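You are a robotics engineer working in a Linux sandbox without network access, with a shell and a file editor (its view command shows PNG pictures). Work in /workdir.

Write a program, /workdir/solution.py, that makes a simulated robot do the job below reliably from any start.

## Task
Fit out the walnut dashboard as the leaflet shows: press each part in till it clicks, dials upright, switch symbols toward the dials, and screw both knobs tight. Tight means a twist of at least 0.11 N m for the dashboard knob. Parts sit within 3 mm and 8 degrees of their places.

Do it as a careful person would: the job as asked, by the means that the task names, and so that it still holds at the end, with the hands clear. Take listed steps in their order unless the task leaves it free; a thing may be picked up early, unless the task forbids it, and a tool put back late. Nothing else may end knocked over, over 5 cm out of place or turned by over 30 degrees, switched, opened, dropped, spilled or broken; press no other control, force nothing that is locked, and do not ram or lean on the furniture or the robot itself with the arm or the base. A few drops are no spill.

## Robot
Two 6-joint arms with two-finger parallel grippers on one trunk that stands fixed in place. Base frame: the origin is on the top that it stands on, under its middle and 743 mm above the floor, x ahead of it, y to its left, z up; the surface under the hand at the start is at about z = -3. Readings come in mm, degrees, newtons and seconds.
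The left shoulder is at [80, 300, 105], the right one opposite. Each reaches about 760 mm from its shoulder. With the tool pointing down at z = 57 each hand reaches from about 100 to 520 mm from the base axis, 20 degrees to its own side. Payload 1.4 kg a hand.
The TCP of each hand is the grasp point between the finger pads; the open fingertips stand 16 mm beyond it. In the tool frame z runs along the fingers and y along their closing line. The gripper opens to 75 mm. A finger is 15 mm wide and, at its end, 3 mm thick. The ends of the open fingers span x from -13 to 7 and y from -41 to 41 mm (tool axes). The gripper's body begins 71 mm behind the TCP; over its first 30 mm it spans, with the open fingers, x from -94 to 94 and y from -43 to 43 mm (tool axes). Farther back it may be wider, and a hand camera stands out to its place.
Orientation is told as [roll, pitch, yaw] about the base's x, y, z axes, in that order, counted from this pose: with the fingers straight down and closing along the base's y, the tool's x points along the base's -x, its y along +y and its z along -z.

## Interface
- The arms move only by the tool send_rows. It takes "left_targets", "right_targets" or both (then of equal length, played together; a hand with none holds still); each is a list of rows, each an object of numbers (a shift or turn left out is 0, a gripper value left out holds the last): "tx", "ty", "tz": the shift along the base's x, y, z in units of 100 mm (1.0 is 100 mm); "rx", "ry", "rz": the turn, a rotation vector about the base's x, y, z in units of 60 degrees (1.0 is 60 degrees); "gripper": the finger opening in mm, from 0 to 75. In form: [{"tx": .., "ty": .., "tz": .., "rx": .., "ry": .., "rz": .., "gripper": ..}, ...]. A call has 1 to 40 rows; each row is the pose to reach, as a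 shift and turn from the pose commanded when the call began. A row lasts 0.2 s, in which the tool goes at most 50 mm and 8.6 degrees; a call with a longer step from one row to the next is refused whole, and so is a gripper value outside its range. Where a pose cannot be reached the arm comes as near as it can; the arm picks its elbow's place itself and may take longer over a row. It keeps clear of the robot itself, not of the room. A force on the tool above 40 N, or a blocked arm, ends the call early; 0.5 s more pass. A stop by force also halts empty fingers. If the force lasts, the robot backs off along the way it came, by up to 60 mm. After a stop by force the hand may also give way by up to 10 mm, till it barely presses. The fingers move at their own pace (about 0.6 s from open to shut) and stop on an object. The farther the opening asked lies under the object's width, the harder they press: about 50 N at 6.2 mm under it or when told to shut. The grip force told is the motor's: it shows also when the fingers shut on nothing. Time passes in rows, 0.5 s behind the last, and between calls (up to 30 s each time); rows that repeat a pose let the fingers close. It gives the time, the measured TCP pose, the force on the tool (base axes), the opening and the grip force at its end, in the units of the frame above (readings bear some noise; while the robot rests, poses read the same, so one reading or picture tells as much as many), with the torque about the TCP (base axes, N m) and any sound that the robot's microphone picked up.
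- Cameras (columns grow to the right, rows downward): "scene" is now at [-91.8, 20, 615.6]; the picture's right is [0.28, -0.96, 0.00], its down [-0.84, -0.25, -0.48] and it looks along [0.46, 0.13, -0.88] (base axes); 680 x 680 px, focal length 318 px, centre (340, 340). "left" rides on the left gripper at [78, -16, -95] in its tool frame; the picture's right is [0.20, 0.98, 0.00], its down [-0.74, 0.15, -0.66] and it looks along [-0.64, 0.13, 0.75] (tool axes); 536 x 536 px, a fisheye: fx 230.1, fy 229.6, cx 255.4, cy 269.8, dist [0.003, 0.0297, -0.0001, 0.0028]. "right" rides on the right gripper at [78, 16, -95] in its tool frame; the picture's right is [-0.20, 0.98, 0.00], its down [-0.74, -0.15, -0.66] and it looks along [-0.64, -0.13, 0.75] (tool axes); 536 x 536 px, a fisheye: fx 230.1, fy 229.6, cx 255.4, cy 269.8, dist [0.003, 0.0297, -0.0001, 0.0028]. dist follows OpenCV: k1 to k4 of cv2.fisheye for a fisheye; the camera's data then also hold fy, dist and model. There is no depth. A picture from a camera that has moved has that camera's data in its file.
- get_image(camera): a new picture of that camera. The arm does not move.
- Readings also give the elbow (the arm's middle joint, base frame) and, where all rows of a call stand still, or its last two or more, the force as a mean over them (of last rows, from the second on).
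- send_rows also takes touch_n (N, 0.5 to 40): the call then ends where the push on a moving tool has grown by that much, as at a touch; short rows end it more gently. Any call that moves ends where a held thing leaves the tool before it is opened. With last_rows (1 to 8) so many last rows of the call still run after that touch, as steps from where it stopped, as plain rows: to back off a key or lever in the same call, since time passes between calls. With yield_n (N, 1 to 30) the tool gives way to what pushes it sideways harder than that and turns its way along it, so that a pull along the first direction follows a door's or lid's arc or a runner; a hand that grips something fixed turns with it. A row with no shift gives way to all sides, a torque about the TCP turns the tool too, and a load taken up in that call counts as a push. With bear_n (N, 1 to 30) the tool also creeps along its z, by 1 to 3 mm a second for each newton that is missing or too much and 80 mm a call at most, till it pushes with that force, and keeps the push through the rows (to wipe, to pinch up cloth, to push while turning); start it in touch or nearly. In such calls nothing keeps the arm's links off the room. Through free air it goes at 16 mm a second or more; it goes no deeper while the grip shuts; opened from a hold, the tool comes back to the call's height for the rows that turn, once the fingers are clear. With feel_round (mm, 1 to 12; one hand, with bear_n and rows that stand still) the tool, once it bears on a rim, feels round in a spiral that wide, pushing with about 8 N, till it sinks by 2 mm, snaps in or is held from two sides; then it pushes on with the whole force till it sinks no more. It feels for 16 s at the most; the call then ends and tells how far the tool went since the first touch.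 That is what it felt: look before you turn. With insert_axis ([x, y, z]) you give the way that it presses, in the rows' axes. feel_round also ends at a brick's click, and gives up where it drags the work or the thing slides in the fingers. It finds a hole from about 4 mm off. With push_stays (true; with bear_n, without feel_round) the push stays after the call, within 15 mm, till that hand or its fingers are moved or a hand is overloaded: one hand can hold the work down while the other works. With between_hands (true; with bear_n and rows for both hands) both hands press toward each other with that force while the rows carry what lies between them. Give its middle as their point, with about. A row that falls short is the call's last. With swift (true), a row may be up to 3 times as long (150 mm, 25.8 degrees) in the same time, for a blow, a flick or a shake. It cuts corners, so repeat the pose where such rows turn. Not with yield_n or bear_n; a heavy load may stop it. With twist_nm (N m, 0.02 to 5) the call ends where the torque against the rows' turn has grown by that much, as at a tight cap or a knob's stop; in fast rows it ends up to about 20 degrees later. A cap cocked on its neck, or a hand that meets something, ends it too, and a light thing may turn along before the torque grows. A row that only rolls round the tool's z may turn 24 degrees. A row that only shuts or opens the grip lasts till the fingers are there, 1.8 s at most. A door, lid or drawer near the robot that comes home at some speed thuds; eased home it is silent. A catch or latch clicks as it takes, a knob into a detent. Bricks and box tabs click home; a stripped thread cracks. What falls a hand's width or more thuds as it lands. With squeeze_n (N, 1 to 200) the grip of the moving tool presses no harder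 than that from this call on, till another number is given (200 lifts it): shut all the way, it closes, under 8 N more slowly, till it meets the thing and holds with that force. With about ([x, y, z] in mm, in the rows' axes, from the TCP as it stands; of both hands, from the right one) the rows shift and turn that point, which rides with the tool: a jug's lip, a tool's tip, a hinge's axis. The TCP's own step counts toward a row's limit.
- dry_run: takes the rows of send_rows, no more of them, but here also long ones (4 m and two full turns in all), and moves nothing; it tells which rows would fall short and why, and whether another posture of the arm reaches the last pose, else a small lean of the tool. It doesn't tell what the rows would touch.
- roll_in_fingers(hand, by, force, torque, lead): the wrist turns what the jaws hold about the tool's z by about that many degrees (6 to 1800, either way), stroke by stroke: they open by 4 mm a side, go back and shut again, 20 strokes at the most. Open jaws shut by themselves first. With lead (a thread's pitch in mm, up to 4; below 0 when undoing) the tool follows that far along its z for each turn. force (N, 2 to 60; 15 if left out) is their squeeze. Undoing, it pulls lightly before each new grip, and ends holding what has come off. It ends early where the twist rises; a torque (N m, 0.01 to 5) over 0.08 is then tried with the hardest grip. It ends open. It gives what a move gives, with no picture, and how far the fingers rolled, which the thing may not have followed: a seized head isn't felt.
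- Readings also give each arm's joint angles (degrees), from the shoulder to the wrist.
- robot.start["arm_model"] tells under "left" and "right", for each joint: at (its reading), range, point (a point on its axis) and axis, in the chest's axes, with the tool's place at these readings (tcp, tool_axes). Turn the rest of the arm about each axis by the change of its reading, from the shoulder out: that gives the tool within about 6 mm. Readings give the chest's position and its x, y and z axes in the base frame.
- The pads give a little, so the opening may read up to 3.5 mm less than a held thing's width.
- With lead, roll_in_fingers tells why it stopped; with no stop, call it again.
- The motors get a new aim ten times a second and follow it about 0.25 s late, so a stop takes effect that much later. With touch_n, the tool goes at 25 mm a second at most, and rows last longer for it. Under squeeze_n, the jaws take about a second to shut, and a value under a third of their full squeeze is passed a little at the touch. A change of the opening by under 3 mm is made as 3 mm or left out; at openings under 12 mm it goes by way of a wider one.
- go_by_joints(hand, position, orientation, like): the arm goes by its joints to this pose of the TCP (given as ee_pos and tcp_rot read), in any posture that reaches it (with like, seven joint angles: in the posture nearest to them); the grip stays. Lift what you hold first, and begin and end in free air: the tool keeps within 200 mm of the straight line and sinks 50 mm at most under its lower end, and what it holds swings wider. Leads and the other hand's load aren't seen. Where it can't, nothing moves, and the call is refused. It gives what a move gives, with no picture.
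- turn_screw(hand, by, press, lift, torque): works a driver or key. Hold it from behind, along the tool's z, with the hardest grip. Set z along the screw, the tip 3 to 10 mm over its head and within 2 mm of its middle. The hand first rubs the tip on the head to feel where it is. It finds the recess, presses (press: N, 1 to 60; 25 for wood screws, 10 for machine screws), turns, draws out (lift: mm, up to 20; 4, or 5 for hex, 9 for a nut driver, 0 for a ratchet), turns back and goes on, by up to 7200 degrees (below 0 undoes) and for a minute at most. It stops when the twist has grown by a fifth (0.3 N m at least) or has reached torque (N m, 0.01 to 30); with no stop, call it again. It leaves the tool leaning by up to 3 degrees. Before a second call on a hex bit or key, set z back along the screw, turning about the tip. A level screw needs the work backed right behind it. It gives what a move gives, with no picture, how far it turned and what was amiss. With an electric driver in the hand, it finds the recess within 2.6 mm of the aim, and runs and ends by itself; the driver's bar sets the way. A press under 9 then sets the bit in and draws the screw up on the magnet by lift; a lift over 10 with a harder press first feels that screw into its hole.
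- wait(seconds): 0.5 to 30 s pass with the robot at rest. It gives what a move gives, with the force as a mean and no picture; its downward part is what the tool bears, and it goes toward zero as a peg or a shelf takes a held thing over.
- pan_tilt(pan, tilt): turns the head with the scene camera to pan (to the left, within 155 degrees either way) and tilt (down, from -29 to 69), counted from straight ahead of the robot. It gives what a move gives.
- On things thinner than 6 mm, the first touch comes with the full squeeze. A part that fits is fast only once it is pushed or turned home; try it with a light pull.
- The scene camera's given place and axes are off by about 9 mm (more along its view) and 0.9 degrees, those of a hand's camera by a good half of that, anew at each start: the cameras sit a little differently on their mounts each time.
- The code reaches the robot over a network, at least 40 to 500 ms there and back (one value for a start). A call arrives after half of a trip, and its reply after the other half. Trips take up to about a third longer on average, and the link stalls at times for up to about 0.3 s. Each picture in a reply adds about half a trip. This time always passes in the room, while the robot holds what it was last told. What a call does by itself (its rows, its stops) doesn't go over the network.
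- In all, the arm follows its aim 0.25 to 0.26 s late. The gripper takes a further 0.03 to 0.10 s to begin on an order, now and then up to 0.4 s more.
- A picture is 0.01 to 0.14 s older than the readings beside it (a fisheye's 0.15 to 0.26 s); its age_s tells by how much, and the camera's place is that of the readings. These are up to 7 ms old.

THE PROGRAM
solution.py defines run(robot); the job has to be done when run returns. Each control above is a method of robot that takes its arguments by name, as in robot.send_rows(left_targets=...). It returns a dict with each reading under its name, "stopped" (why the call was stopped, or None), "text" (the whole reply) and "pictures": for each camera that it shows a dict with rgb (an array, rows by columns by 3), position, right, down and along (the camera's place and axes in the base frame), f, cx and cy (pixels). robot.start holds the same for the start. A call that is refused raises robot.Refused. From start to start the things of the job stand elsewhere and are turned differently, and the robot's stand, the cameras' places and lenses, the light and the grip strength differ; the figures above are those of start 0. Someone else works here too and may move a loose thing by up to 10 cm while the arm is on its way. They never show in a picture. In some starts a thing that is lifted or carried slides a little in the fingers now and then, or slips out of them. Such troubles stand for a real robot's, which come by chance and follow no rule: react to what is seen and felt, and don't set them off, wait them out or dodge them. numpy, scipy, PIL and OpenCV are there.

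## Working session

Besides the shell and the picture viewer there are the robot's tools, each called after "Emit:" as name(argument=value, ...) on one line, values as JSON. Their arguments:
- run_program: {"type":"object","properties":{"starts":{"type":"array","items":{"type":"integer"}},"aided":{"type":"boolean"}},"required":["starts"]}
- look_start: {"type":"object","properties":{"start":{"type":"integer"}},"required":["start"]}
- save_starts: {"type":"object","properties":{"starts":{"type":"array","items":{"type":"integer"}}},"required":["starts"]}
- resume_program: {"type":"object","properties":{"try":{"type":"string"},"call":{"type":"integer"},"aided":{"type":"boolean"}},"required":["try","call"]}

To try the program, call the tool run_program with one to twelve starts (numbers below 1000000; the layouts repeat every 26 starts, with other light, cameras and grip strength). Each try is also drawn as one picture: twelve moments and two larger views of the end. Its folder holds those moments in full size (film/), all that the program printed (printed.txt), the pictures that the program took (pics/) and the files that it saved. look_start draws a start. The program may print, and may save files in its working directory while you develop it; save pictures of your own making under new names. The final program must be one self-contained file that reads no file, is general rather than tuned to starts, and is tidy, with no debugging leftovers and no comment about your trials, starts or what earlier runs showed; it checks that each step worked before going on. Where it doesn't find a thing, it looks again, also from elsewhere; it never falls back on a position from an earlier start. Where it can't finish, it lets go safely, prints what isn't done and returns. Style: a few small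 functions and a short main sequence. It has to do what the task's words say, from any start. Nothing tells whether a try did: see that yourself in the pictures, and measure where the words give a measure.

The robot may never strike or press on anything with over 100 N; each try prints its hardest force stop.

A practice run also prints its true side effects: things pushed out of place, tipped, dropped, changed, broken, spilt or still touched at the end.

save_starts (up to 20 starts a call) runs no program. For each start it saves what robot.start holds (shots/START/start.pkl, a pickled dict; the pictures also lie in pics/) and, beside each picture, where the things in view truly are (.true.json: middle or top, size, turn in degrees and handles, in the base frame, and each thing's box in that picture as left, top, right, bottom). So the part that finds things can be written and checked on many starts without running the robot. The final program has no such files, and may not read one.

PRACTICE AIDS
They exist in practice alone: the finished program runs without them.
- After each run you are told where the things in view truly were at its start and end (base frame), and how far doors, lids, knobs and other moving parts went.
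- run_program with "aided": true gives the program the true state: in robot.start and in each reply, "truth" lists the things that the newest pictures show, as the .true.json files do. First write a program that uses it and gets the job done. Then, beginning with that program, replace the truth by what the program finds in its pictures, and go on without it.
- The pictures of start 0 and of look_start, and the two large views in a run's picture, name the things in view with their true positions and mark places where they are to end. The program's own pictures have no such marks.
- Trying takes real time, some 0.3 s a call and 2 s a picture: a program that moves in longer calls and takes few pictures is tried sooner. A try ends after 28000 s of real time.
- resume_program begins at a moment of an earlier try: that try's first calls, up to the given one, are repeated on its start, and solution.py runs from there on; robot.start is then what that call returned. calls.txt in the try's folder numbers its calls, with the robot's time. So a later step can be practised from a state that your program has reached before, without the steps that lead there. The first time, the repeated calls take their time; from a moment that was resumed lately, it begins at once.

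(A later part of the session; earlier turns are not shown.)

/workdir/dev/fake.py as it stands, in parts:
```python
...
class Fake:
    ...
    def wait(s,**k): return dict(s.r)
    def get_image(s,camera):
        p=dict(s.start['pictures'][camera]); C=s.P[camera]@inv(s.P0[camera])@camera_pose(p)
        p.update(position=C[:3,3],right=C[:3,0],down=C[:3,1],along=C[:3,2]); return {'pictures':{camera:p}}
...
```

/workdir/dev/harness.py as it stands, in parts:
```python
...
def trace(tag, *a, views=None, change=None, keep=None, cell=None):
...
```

```bash
cd /workdir; python - <<'E'
import glob,os
from PIL import Image, ImageDraw
F=sorted(glob.glob('runs/035_start2018/pics/*.png'),key=lambda f:int(os.path.basename(f).split('_')[0]))
F=[f for f in F if 1285<=int(os.path.basename(f).split('_')[0])<=1385]
print([os.path.basename(f) for f in F])
n=len(F); c=5
W=Image.new('RGB',(c*380,((n+c-1)//c)*380))
for i,f in enumerate(F):
    m=Image.open(f).crop((100,90,420,410)).resize((380,380)); ImageDraw.Draw(m).text((4,4),os.path.basename(f),fill='yellow'); W.paste(m,(i%c*380,i//c*380))
W.save('v/y2018.png')
E
```

```text
['1292_right.png', '1294_right.png', '1296_right.png', '1299_right.png', '1301_right.png', '1321_right.png', '1323_right.png', '1327_right.png', '1329_right.png', '1343_right.png', '1345_right.png', '1348_right.png', '1350_right.png', '1365_right.png', '1368_right.png', '1370_right.png', '1377_right.png', '1379_right.png']
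```

View /workdir/v/y2018.png

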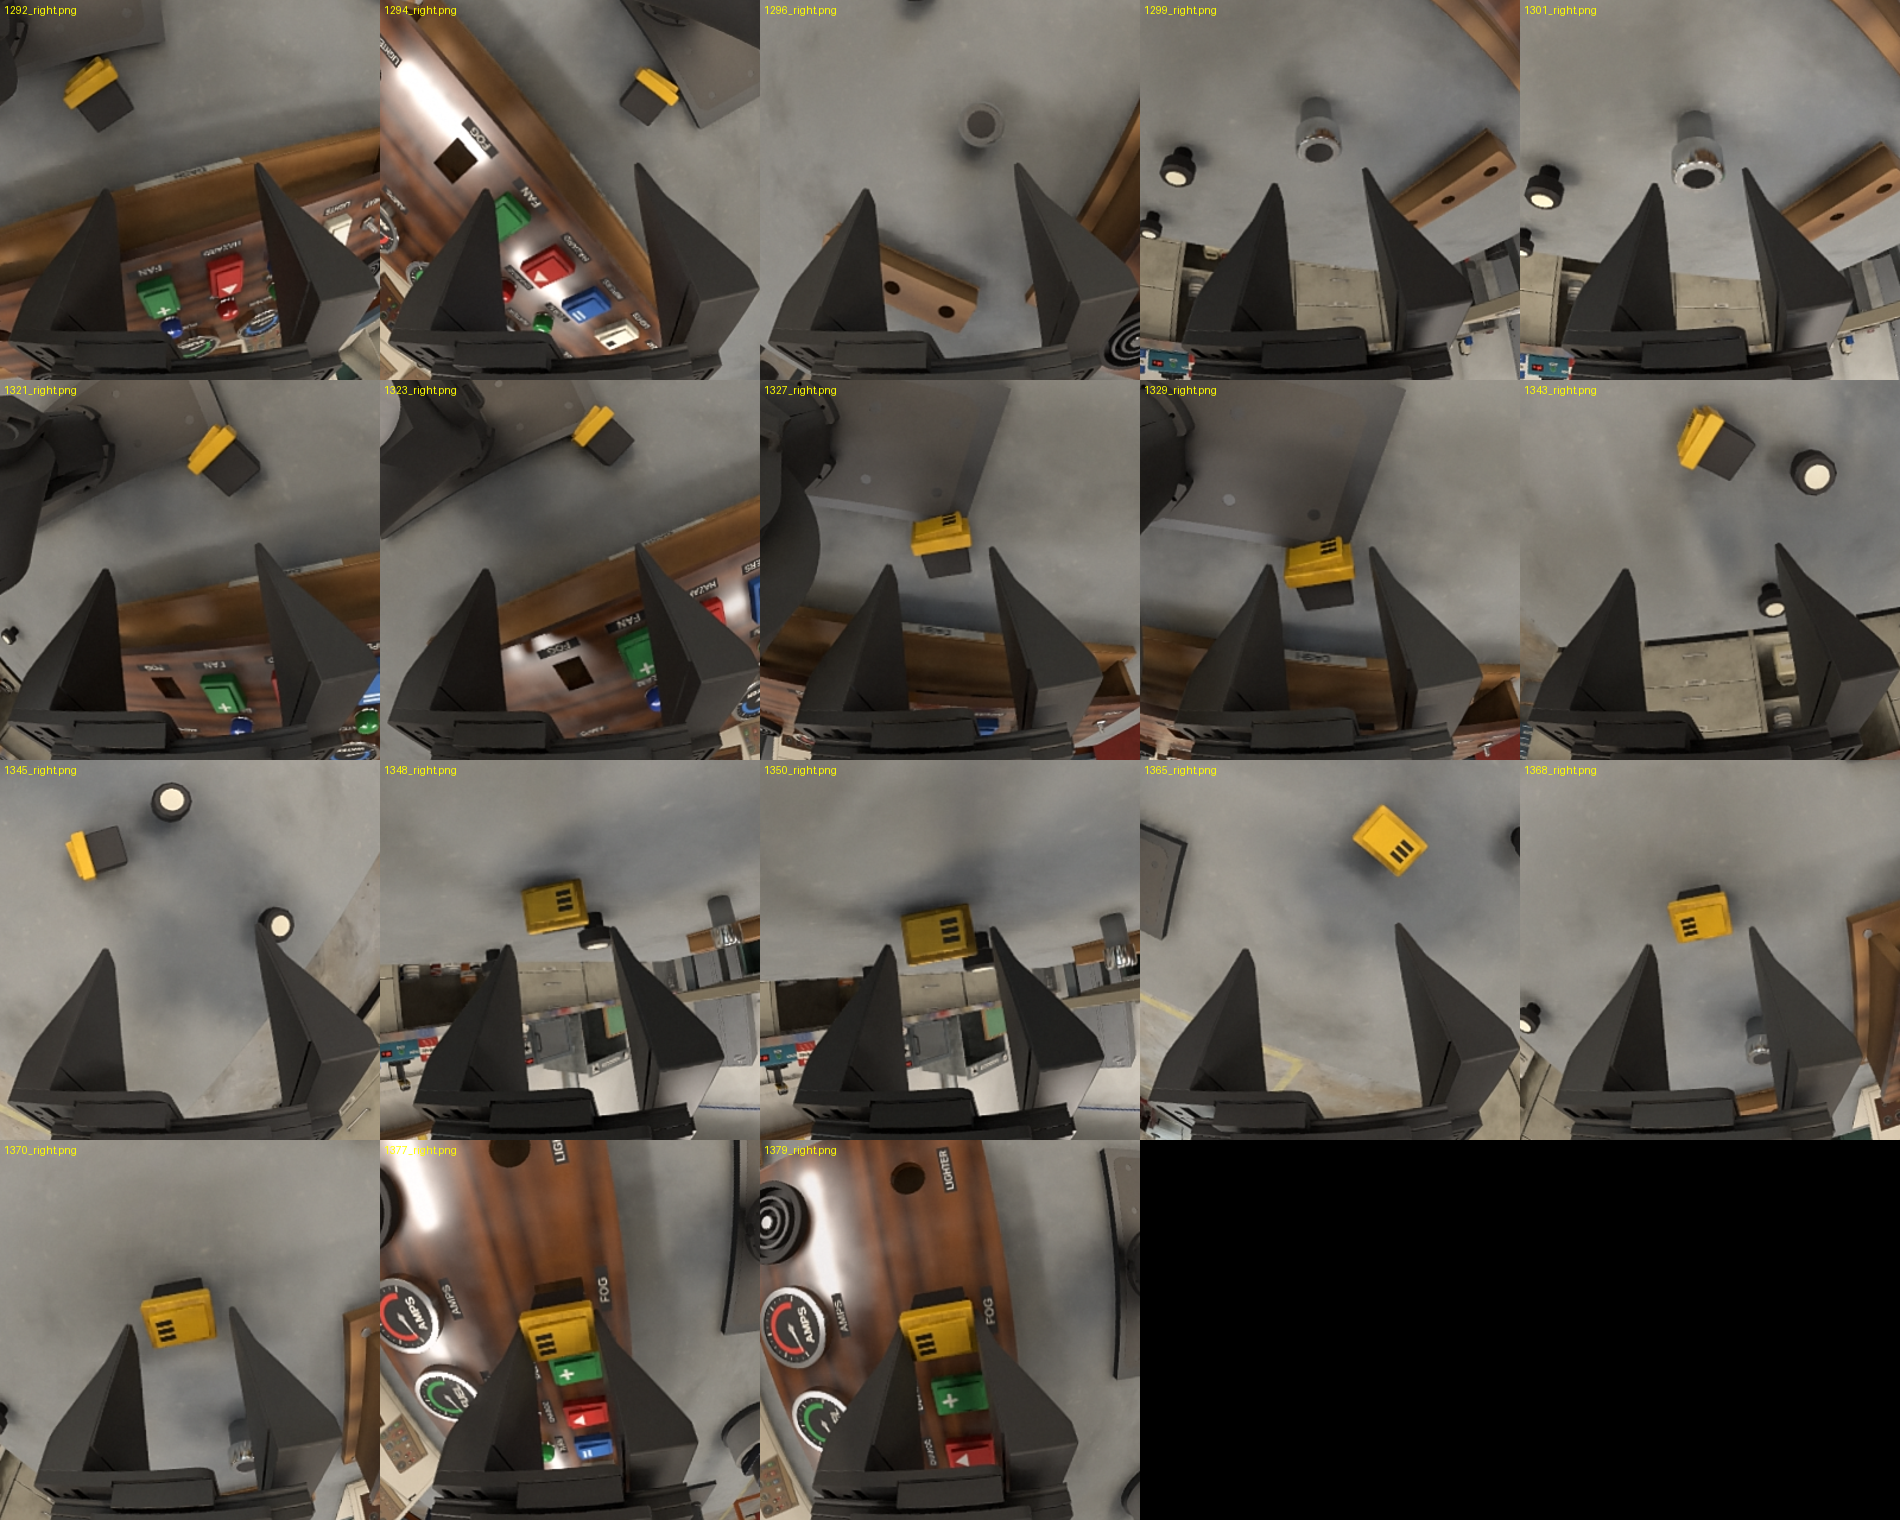

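```bash
cd /workdir; python - <<'E'
import glob,os
from PIL import Image, ImageDraw
num=lambda f:int(os.path.basename(f).split('_')[0])
F=sorted(glob.glob('runs/035_start2018/pics/*.png'),key=num)
C=[int(l.split()[0]) for l in open('runs/035_start2018/calls.txt') if 'get_image' in l]
F=[f for f in F if num(f)>0]
print(len(F),len(C))
P=[(c,f) for c,f in zip(C,F) if 1300<=c<=1400]
n=len(P); c=5
W=Image.new('RGB',(c*380,((n+c-1)//c)*380))
for i,(k,f) in enumerate(P):
    m=Image.open(f).crop((120,70,400,350)).resize((380,380),Image.LANCZOS); ImageDraw.Draw(m).text((4,4),f'call {k} '+os.path.basename(f),fill='yellow'); W.paste(m,(i%c*380,i//c*380))
W.save('v/y2018b.png')
E
```

```text
325 325
```

View /workdir/v/y2018b.png

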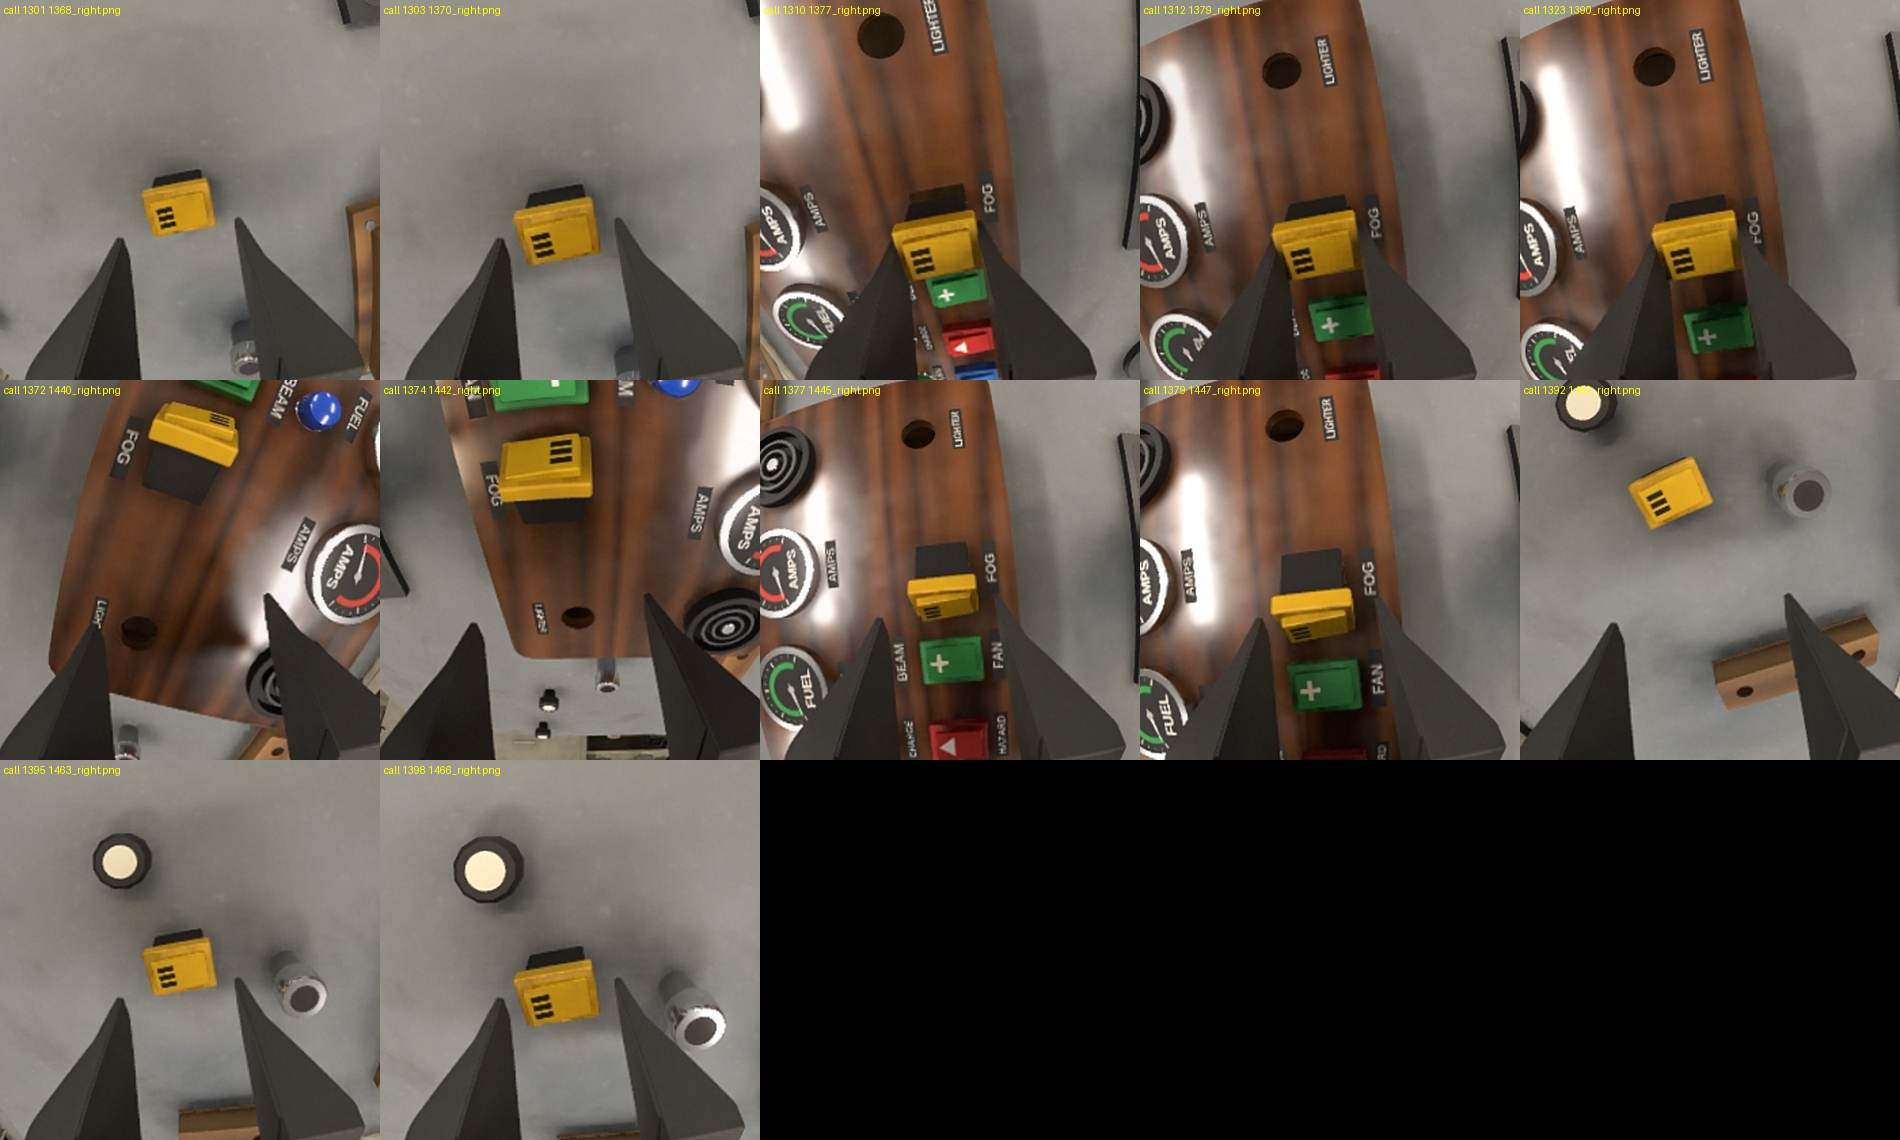

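```bash
cd /workdir; cp solution.py dev/final_035.py; md5sum solution.py runs/035_start2012/solution.py; sed -n 1305,1340p runs/035_start2018/calls.txt | tr '\n' ';'; cat > solution.py <<'E'
def run(robot):
    s = robot.start
    print({k: s[k] for k in s if k.startswith('right')})
    r = robot.get_image(camera="right")
    for t in r.get("truth") or []:
        if 'fog' in t['name'] or 'fan' in t['name']:
            print(t)
    r = robot.wait(seconds=0.5)
    print({k: r[k] for k in r if k.startswith('right')})
E
```

```text
2620b74884e4fe2124d0fb4e9d76a6b7  solution.py
2620b74884e4fe2124d0fb4e9d76a6b7  runs/035_start2012/solution.py
1305 2430.8 s send_rows;1306 2432.7 s send_rows;1307 2434.5 s send_rows;1308 2439.4 s send_rows;1309 2440.8 s send_rows;1310 2441.1 s get_image;1311 2443.1 s send_rows;1312 2443.2 s get_image;1313 2444.7 s send_rows;1314 2445.9 s send_rows;1315 2447.1 s send_rows;1316 2448.3 s send_rows;1317 2449.6 s send_rows;1318 2450.8 s send_rows;1319 2452.0 s send_rows;1320 2453.2 s send_rows;1321 2454.5 s send_rows;1322 2455.7 s send_rows;1323 2455.8 s get_image;1324 2457.3 s send_rows;1325 2458.5 s send_rows;1326 2459.7 s send_rows;1327 2460.9 s send_rows;1328 2462.4 s send_rows;1329 2464.0 s send_rows;1330 2467.3 s send_rows;1331 2468.9 s send_rows;1332 2470.1 s send_rows;1333 2471.3 s send_rows;1334 2472.6 s send_rows;1335 2473.8 s send_rows;1336 2475.0 s send_rows;1337 2476.2 s send_rows;1338 2477.4 s send_rows;1339 2478.6 s send_rows;1340 2479.8 s send_rows;
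```

Emit:
resume_program(try="035_start2018", call=1322, aided=true)

```text
start 2018: the program ran to its end; ended at 2457 s after 2 calls; force stops 0; side effects: dash fog is still touched; picture: runs/036_start2018/film.png
truly, at the start (base frame, mm): oil dial gauge middle [315.0, 155.0, 13.0], turned -169.0 degrees; water dial gauge middle [363.0, 266.0, 13.0], turned -92.0 degrees; fuel dial gauge middle [170.0, 303.0, 13.0], turned -133.0 degrees; amps dial gauge middle [110.0, -47.0, 13.0], turned 146.0 degrees; air vent middle [581.0, 195.0, 13.0], turned 72.0 degrees; air vent middle [435.0, -144.0, 13.0], turned -6.0 degrees; lights switch middle [367.0, -465.0, 3.0], turned 175.0 degrees; wipers switch middle [460.0, -250.0, 3.0], turned 89.0 degrees; hazard switch middle [320.0, -597.0, 3.0], turned 122.0 degrees; fan switch middle [386.0, -562.0, 3.0], turned -101.0 degrees; fog switch middle [137.0, -263.0, 3.0], turned 2.0 degrees; green warning lamp middle [551.0, -626.0, 1.0], turned 122.0 degrees; red warning lamp middle [117.0, -497.0, 1.0], turned -155.0 degrees; blue warning lamp middle [146.0, -417.0, 1.0], turned -33.0 degrees; cigar lighter middle [230.0, -488.0, 4.0], turned -2.0 degrees; dashboard knob middle [224.0, -608.0, 4.0], turned 157.0 degrees
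truly, at the end (base frame, mm): oil dial gauge middle [354.0, -64.0, 51.0], turned -88.0 degrees; water dial gauge middle [356.0, -140.0, 51.0], turned -87.0 degrees; fuel dial gauge middle [358.0, -216.0, 51.0], turned -87.0 degrees; amps dial gauge middle [361.0, -292.0, 51.0], turned -88.0 degrees; air vent middle [351.0, 11.0, 51.0], turned 44.0 degrees; air vent middle [363.0, -368.0, 51.0], turned -34.0 degrees; lights switch middle [248.0, -82.0, 58.0], turned -88.0 degrees; wipers switch middle [250.0, -132.0, 58.0], turned -88.0 degrees; hazard switch middle [251.0, -182.0, 58.0], turned -89.0 degrees; fan switch middle [253.0, -232.0, 58.0], turned -88.0 degrees; fog switch middle [254.0, -285.0, 81.0], turned -88.0 degrees; green warning lamp middle [297.0, -130.0, 61.0], turned -71.0 degrees; cigar lighter middle [296.0, -522.0, 12.0], turned 163.0 degrees; dashboard knob middle [204.0, -728.0, 4.0], turned -171.0 degrees; drilled block middle [446.0, -531.0, 4.0], turned -88.0 degrees; dashboard leaflet middle [599.0, -196.0, 124.0], turned -91.0 degrees
{'right_ee_pos': [260.5, -281.1, 104.1], 'right_tcp_rot': [0.4, 26.2, 93.6], 'right_wrist_force': [1.4, 0.3, -0.1], 'right_mean force': [0.34, 0.02, -0.01], 'right_wrist_torque': [0.02, 0.02, 0.0], 'right_width': 33.3, 'right_grip_force': 35.6, 'right_joint angles': [34.1, -2.4, 0.0, 120.7, 76.1, 112.2, -56.6], 'right_elbow': [67.8, -294.9, 369.0], "right joints allow a turn about the tool's z of": [190.0, -60.0]}
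{'name': 'fan switch', 'centre': [253.0, -232.0, 58.0], 'size': [25.0, 34.0, 38.0], 'yaw': -88.0, 'tilt': 0, 'foot_top_z': [39.0, 78.0]}
{'name': 'fog switch', 'centre': [254.0, -285.0, 81.0], 'size': [25.0, 34.0, 38.0], 'yaw': -88.0, 'tilt': 19, 'foot_top_z': [59.0, 103.0]}
{'right_ee_pos': [260.5, -281.1, 104.1], 'right_tcp_rot': [0.4, 26.2, 93.6], 'right_wrist_force': [-0.3, 0.0, 0.6], 'right_mean force': [0.24, -0.06, 0.48], 'right_wrist_torque': [-0.01, 0.04, -0.02], 'right_width': 33.3, 'right_grip_force': 36.0, 'right_joint angles': [34.1, -2.4, 0.0, 120.7, 76.1, 112.2, -56.6], 'right_elbow': [67.8, -294.9, 369.0]}
```

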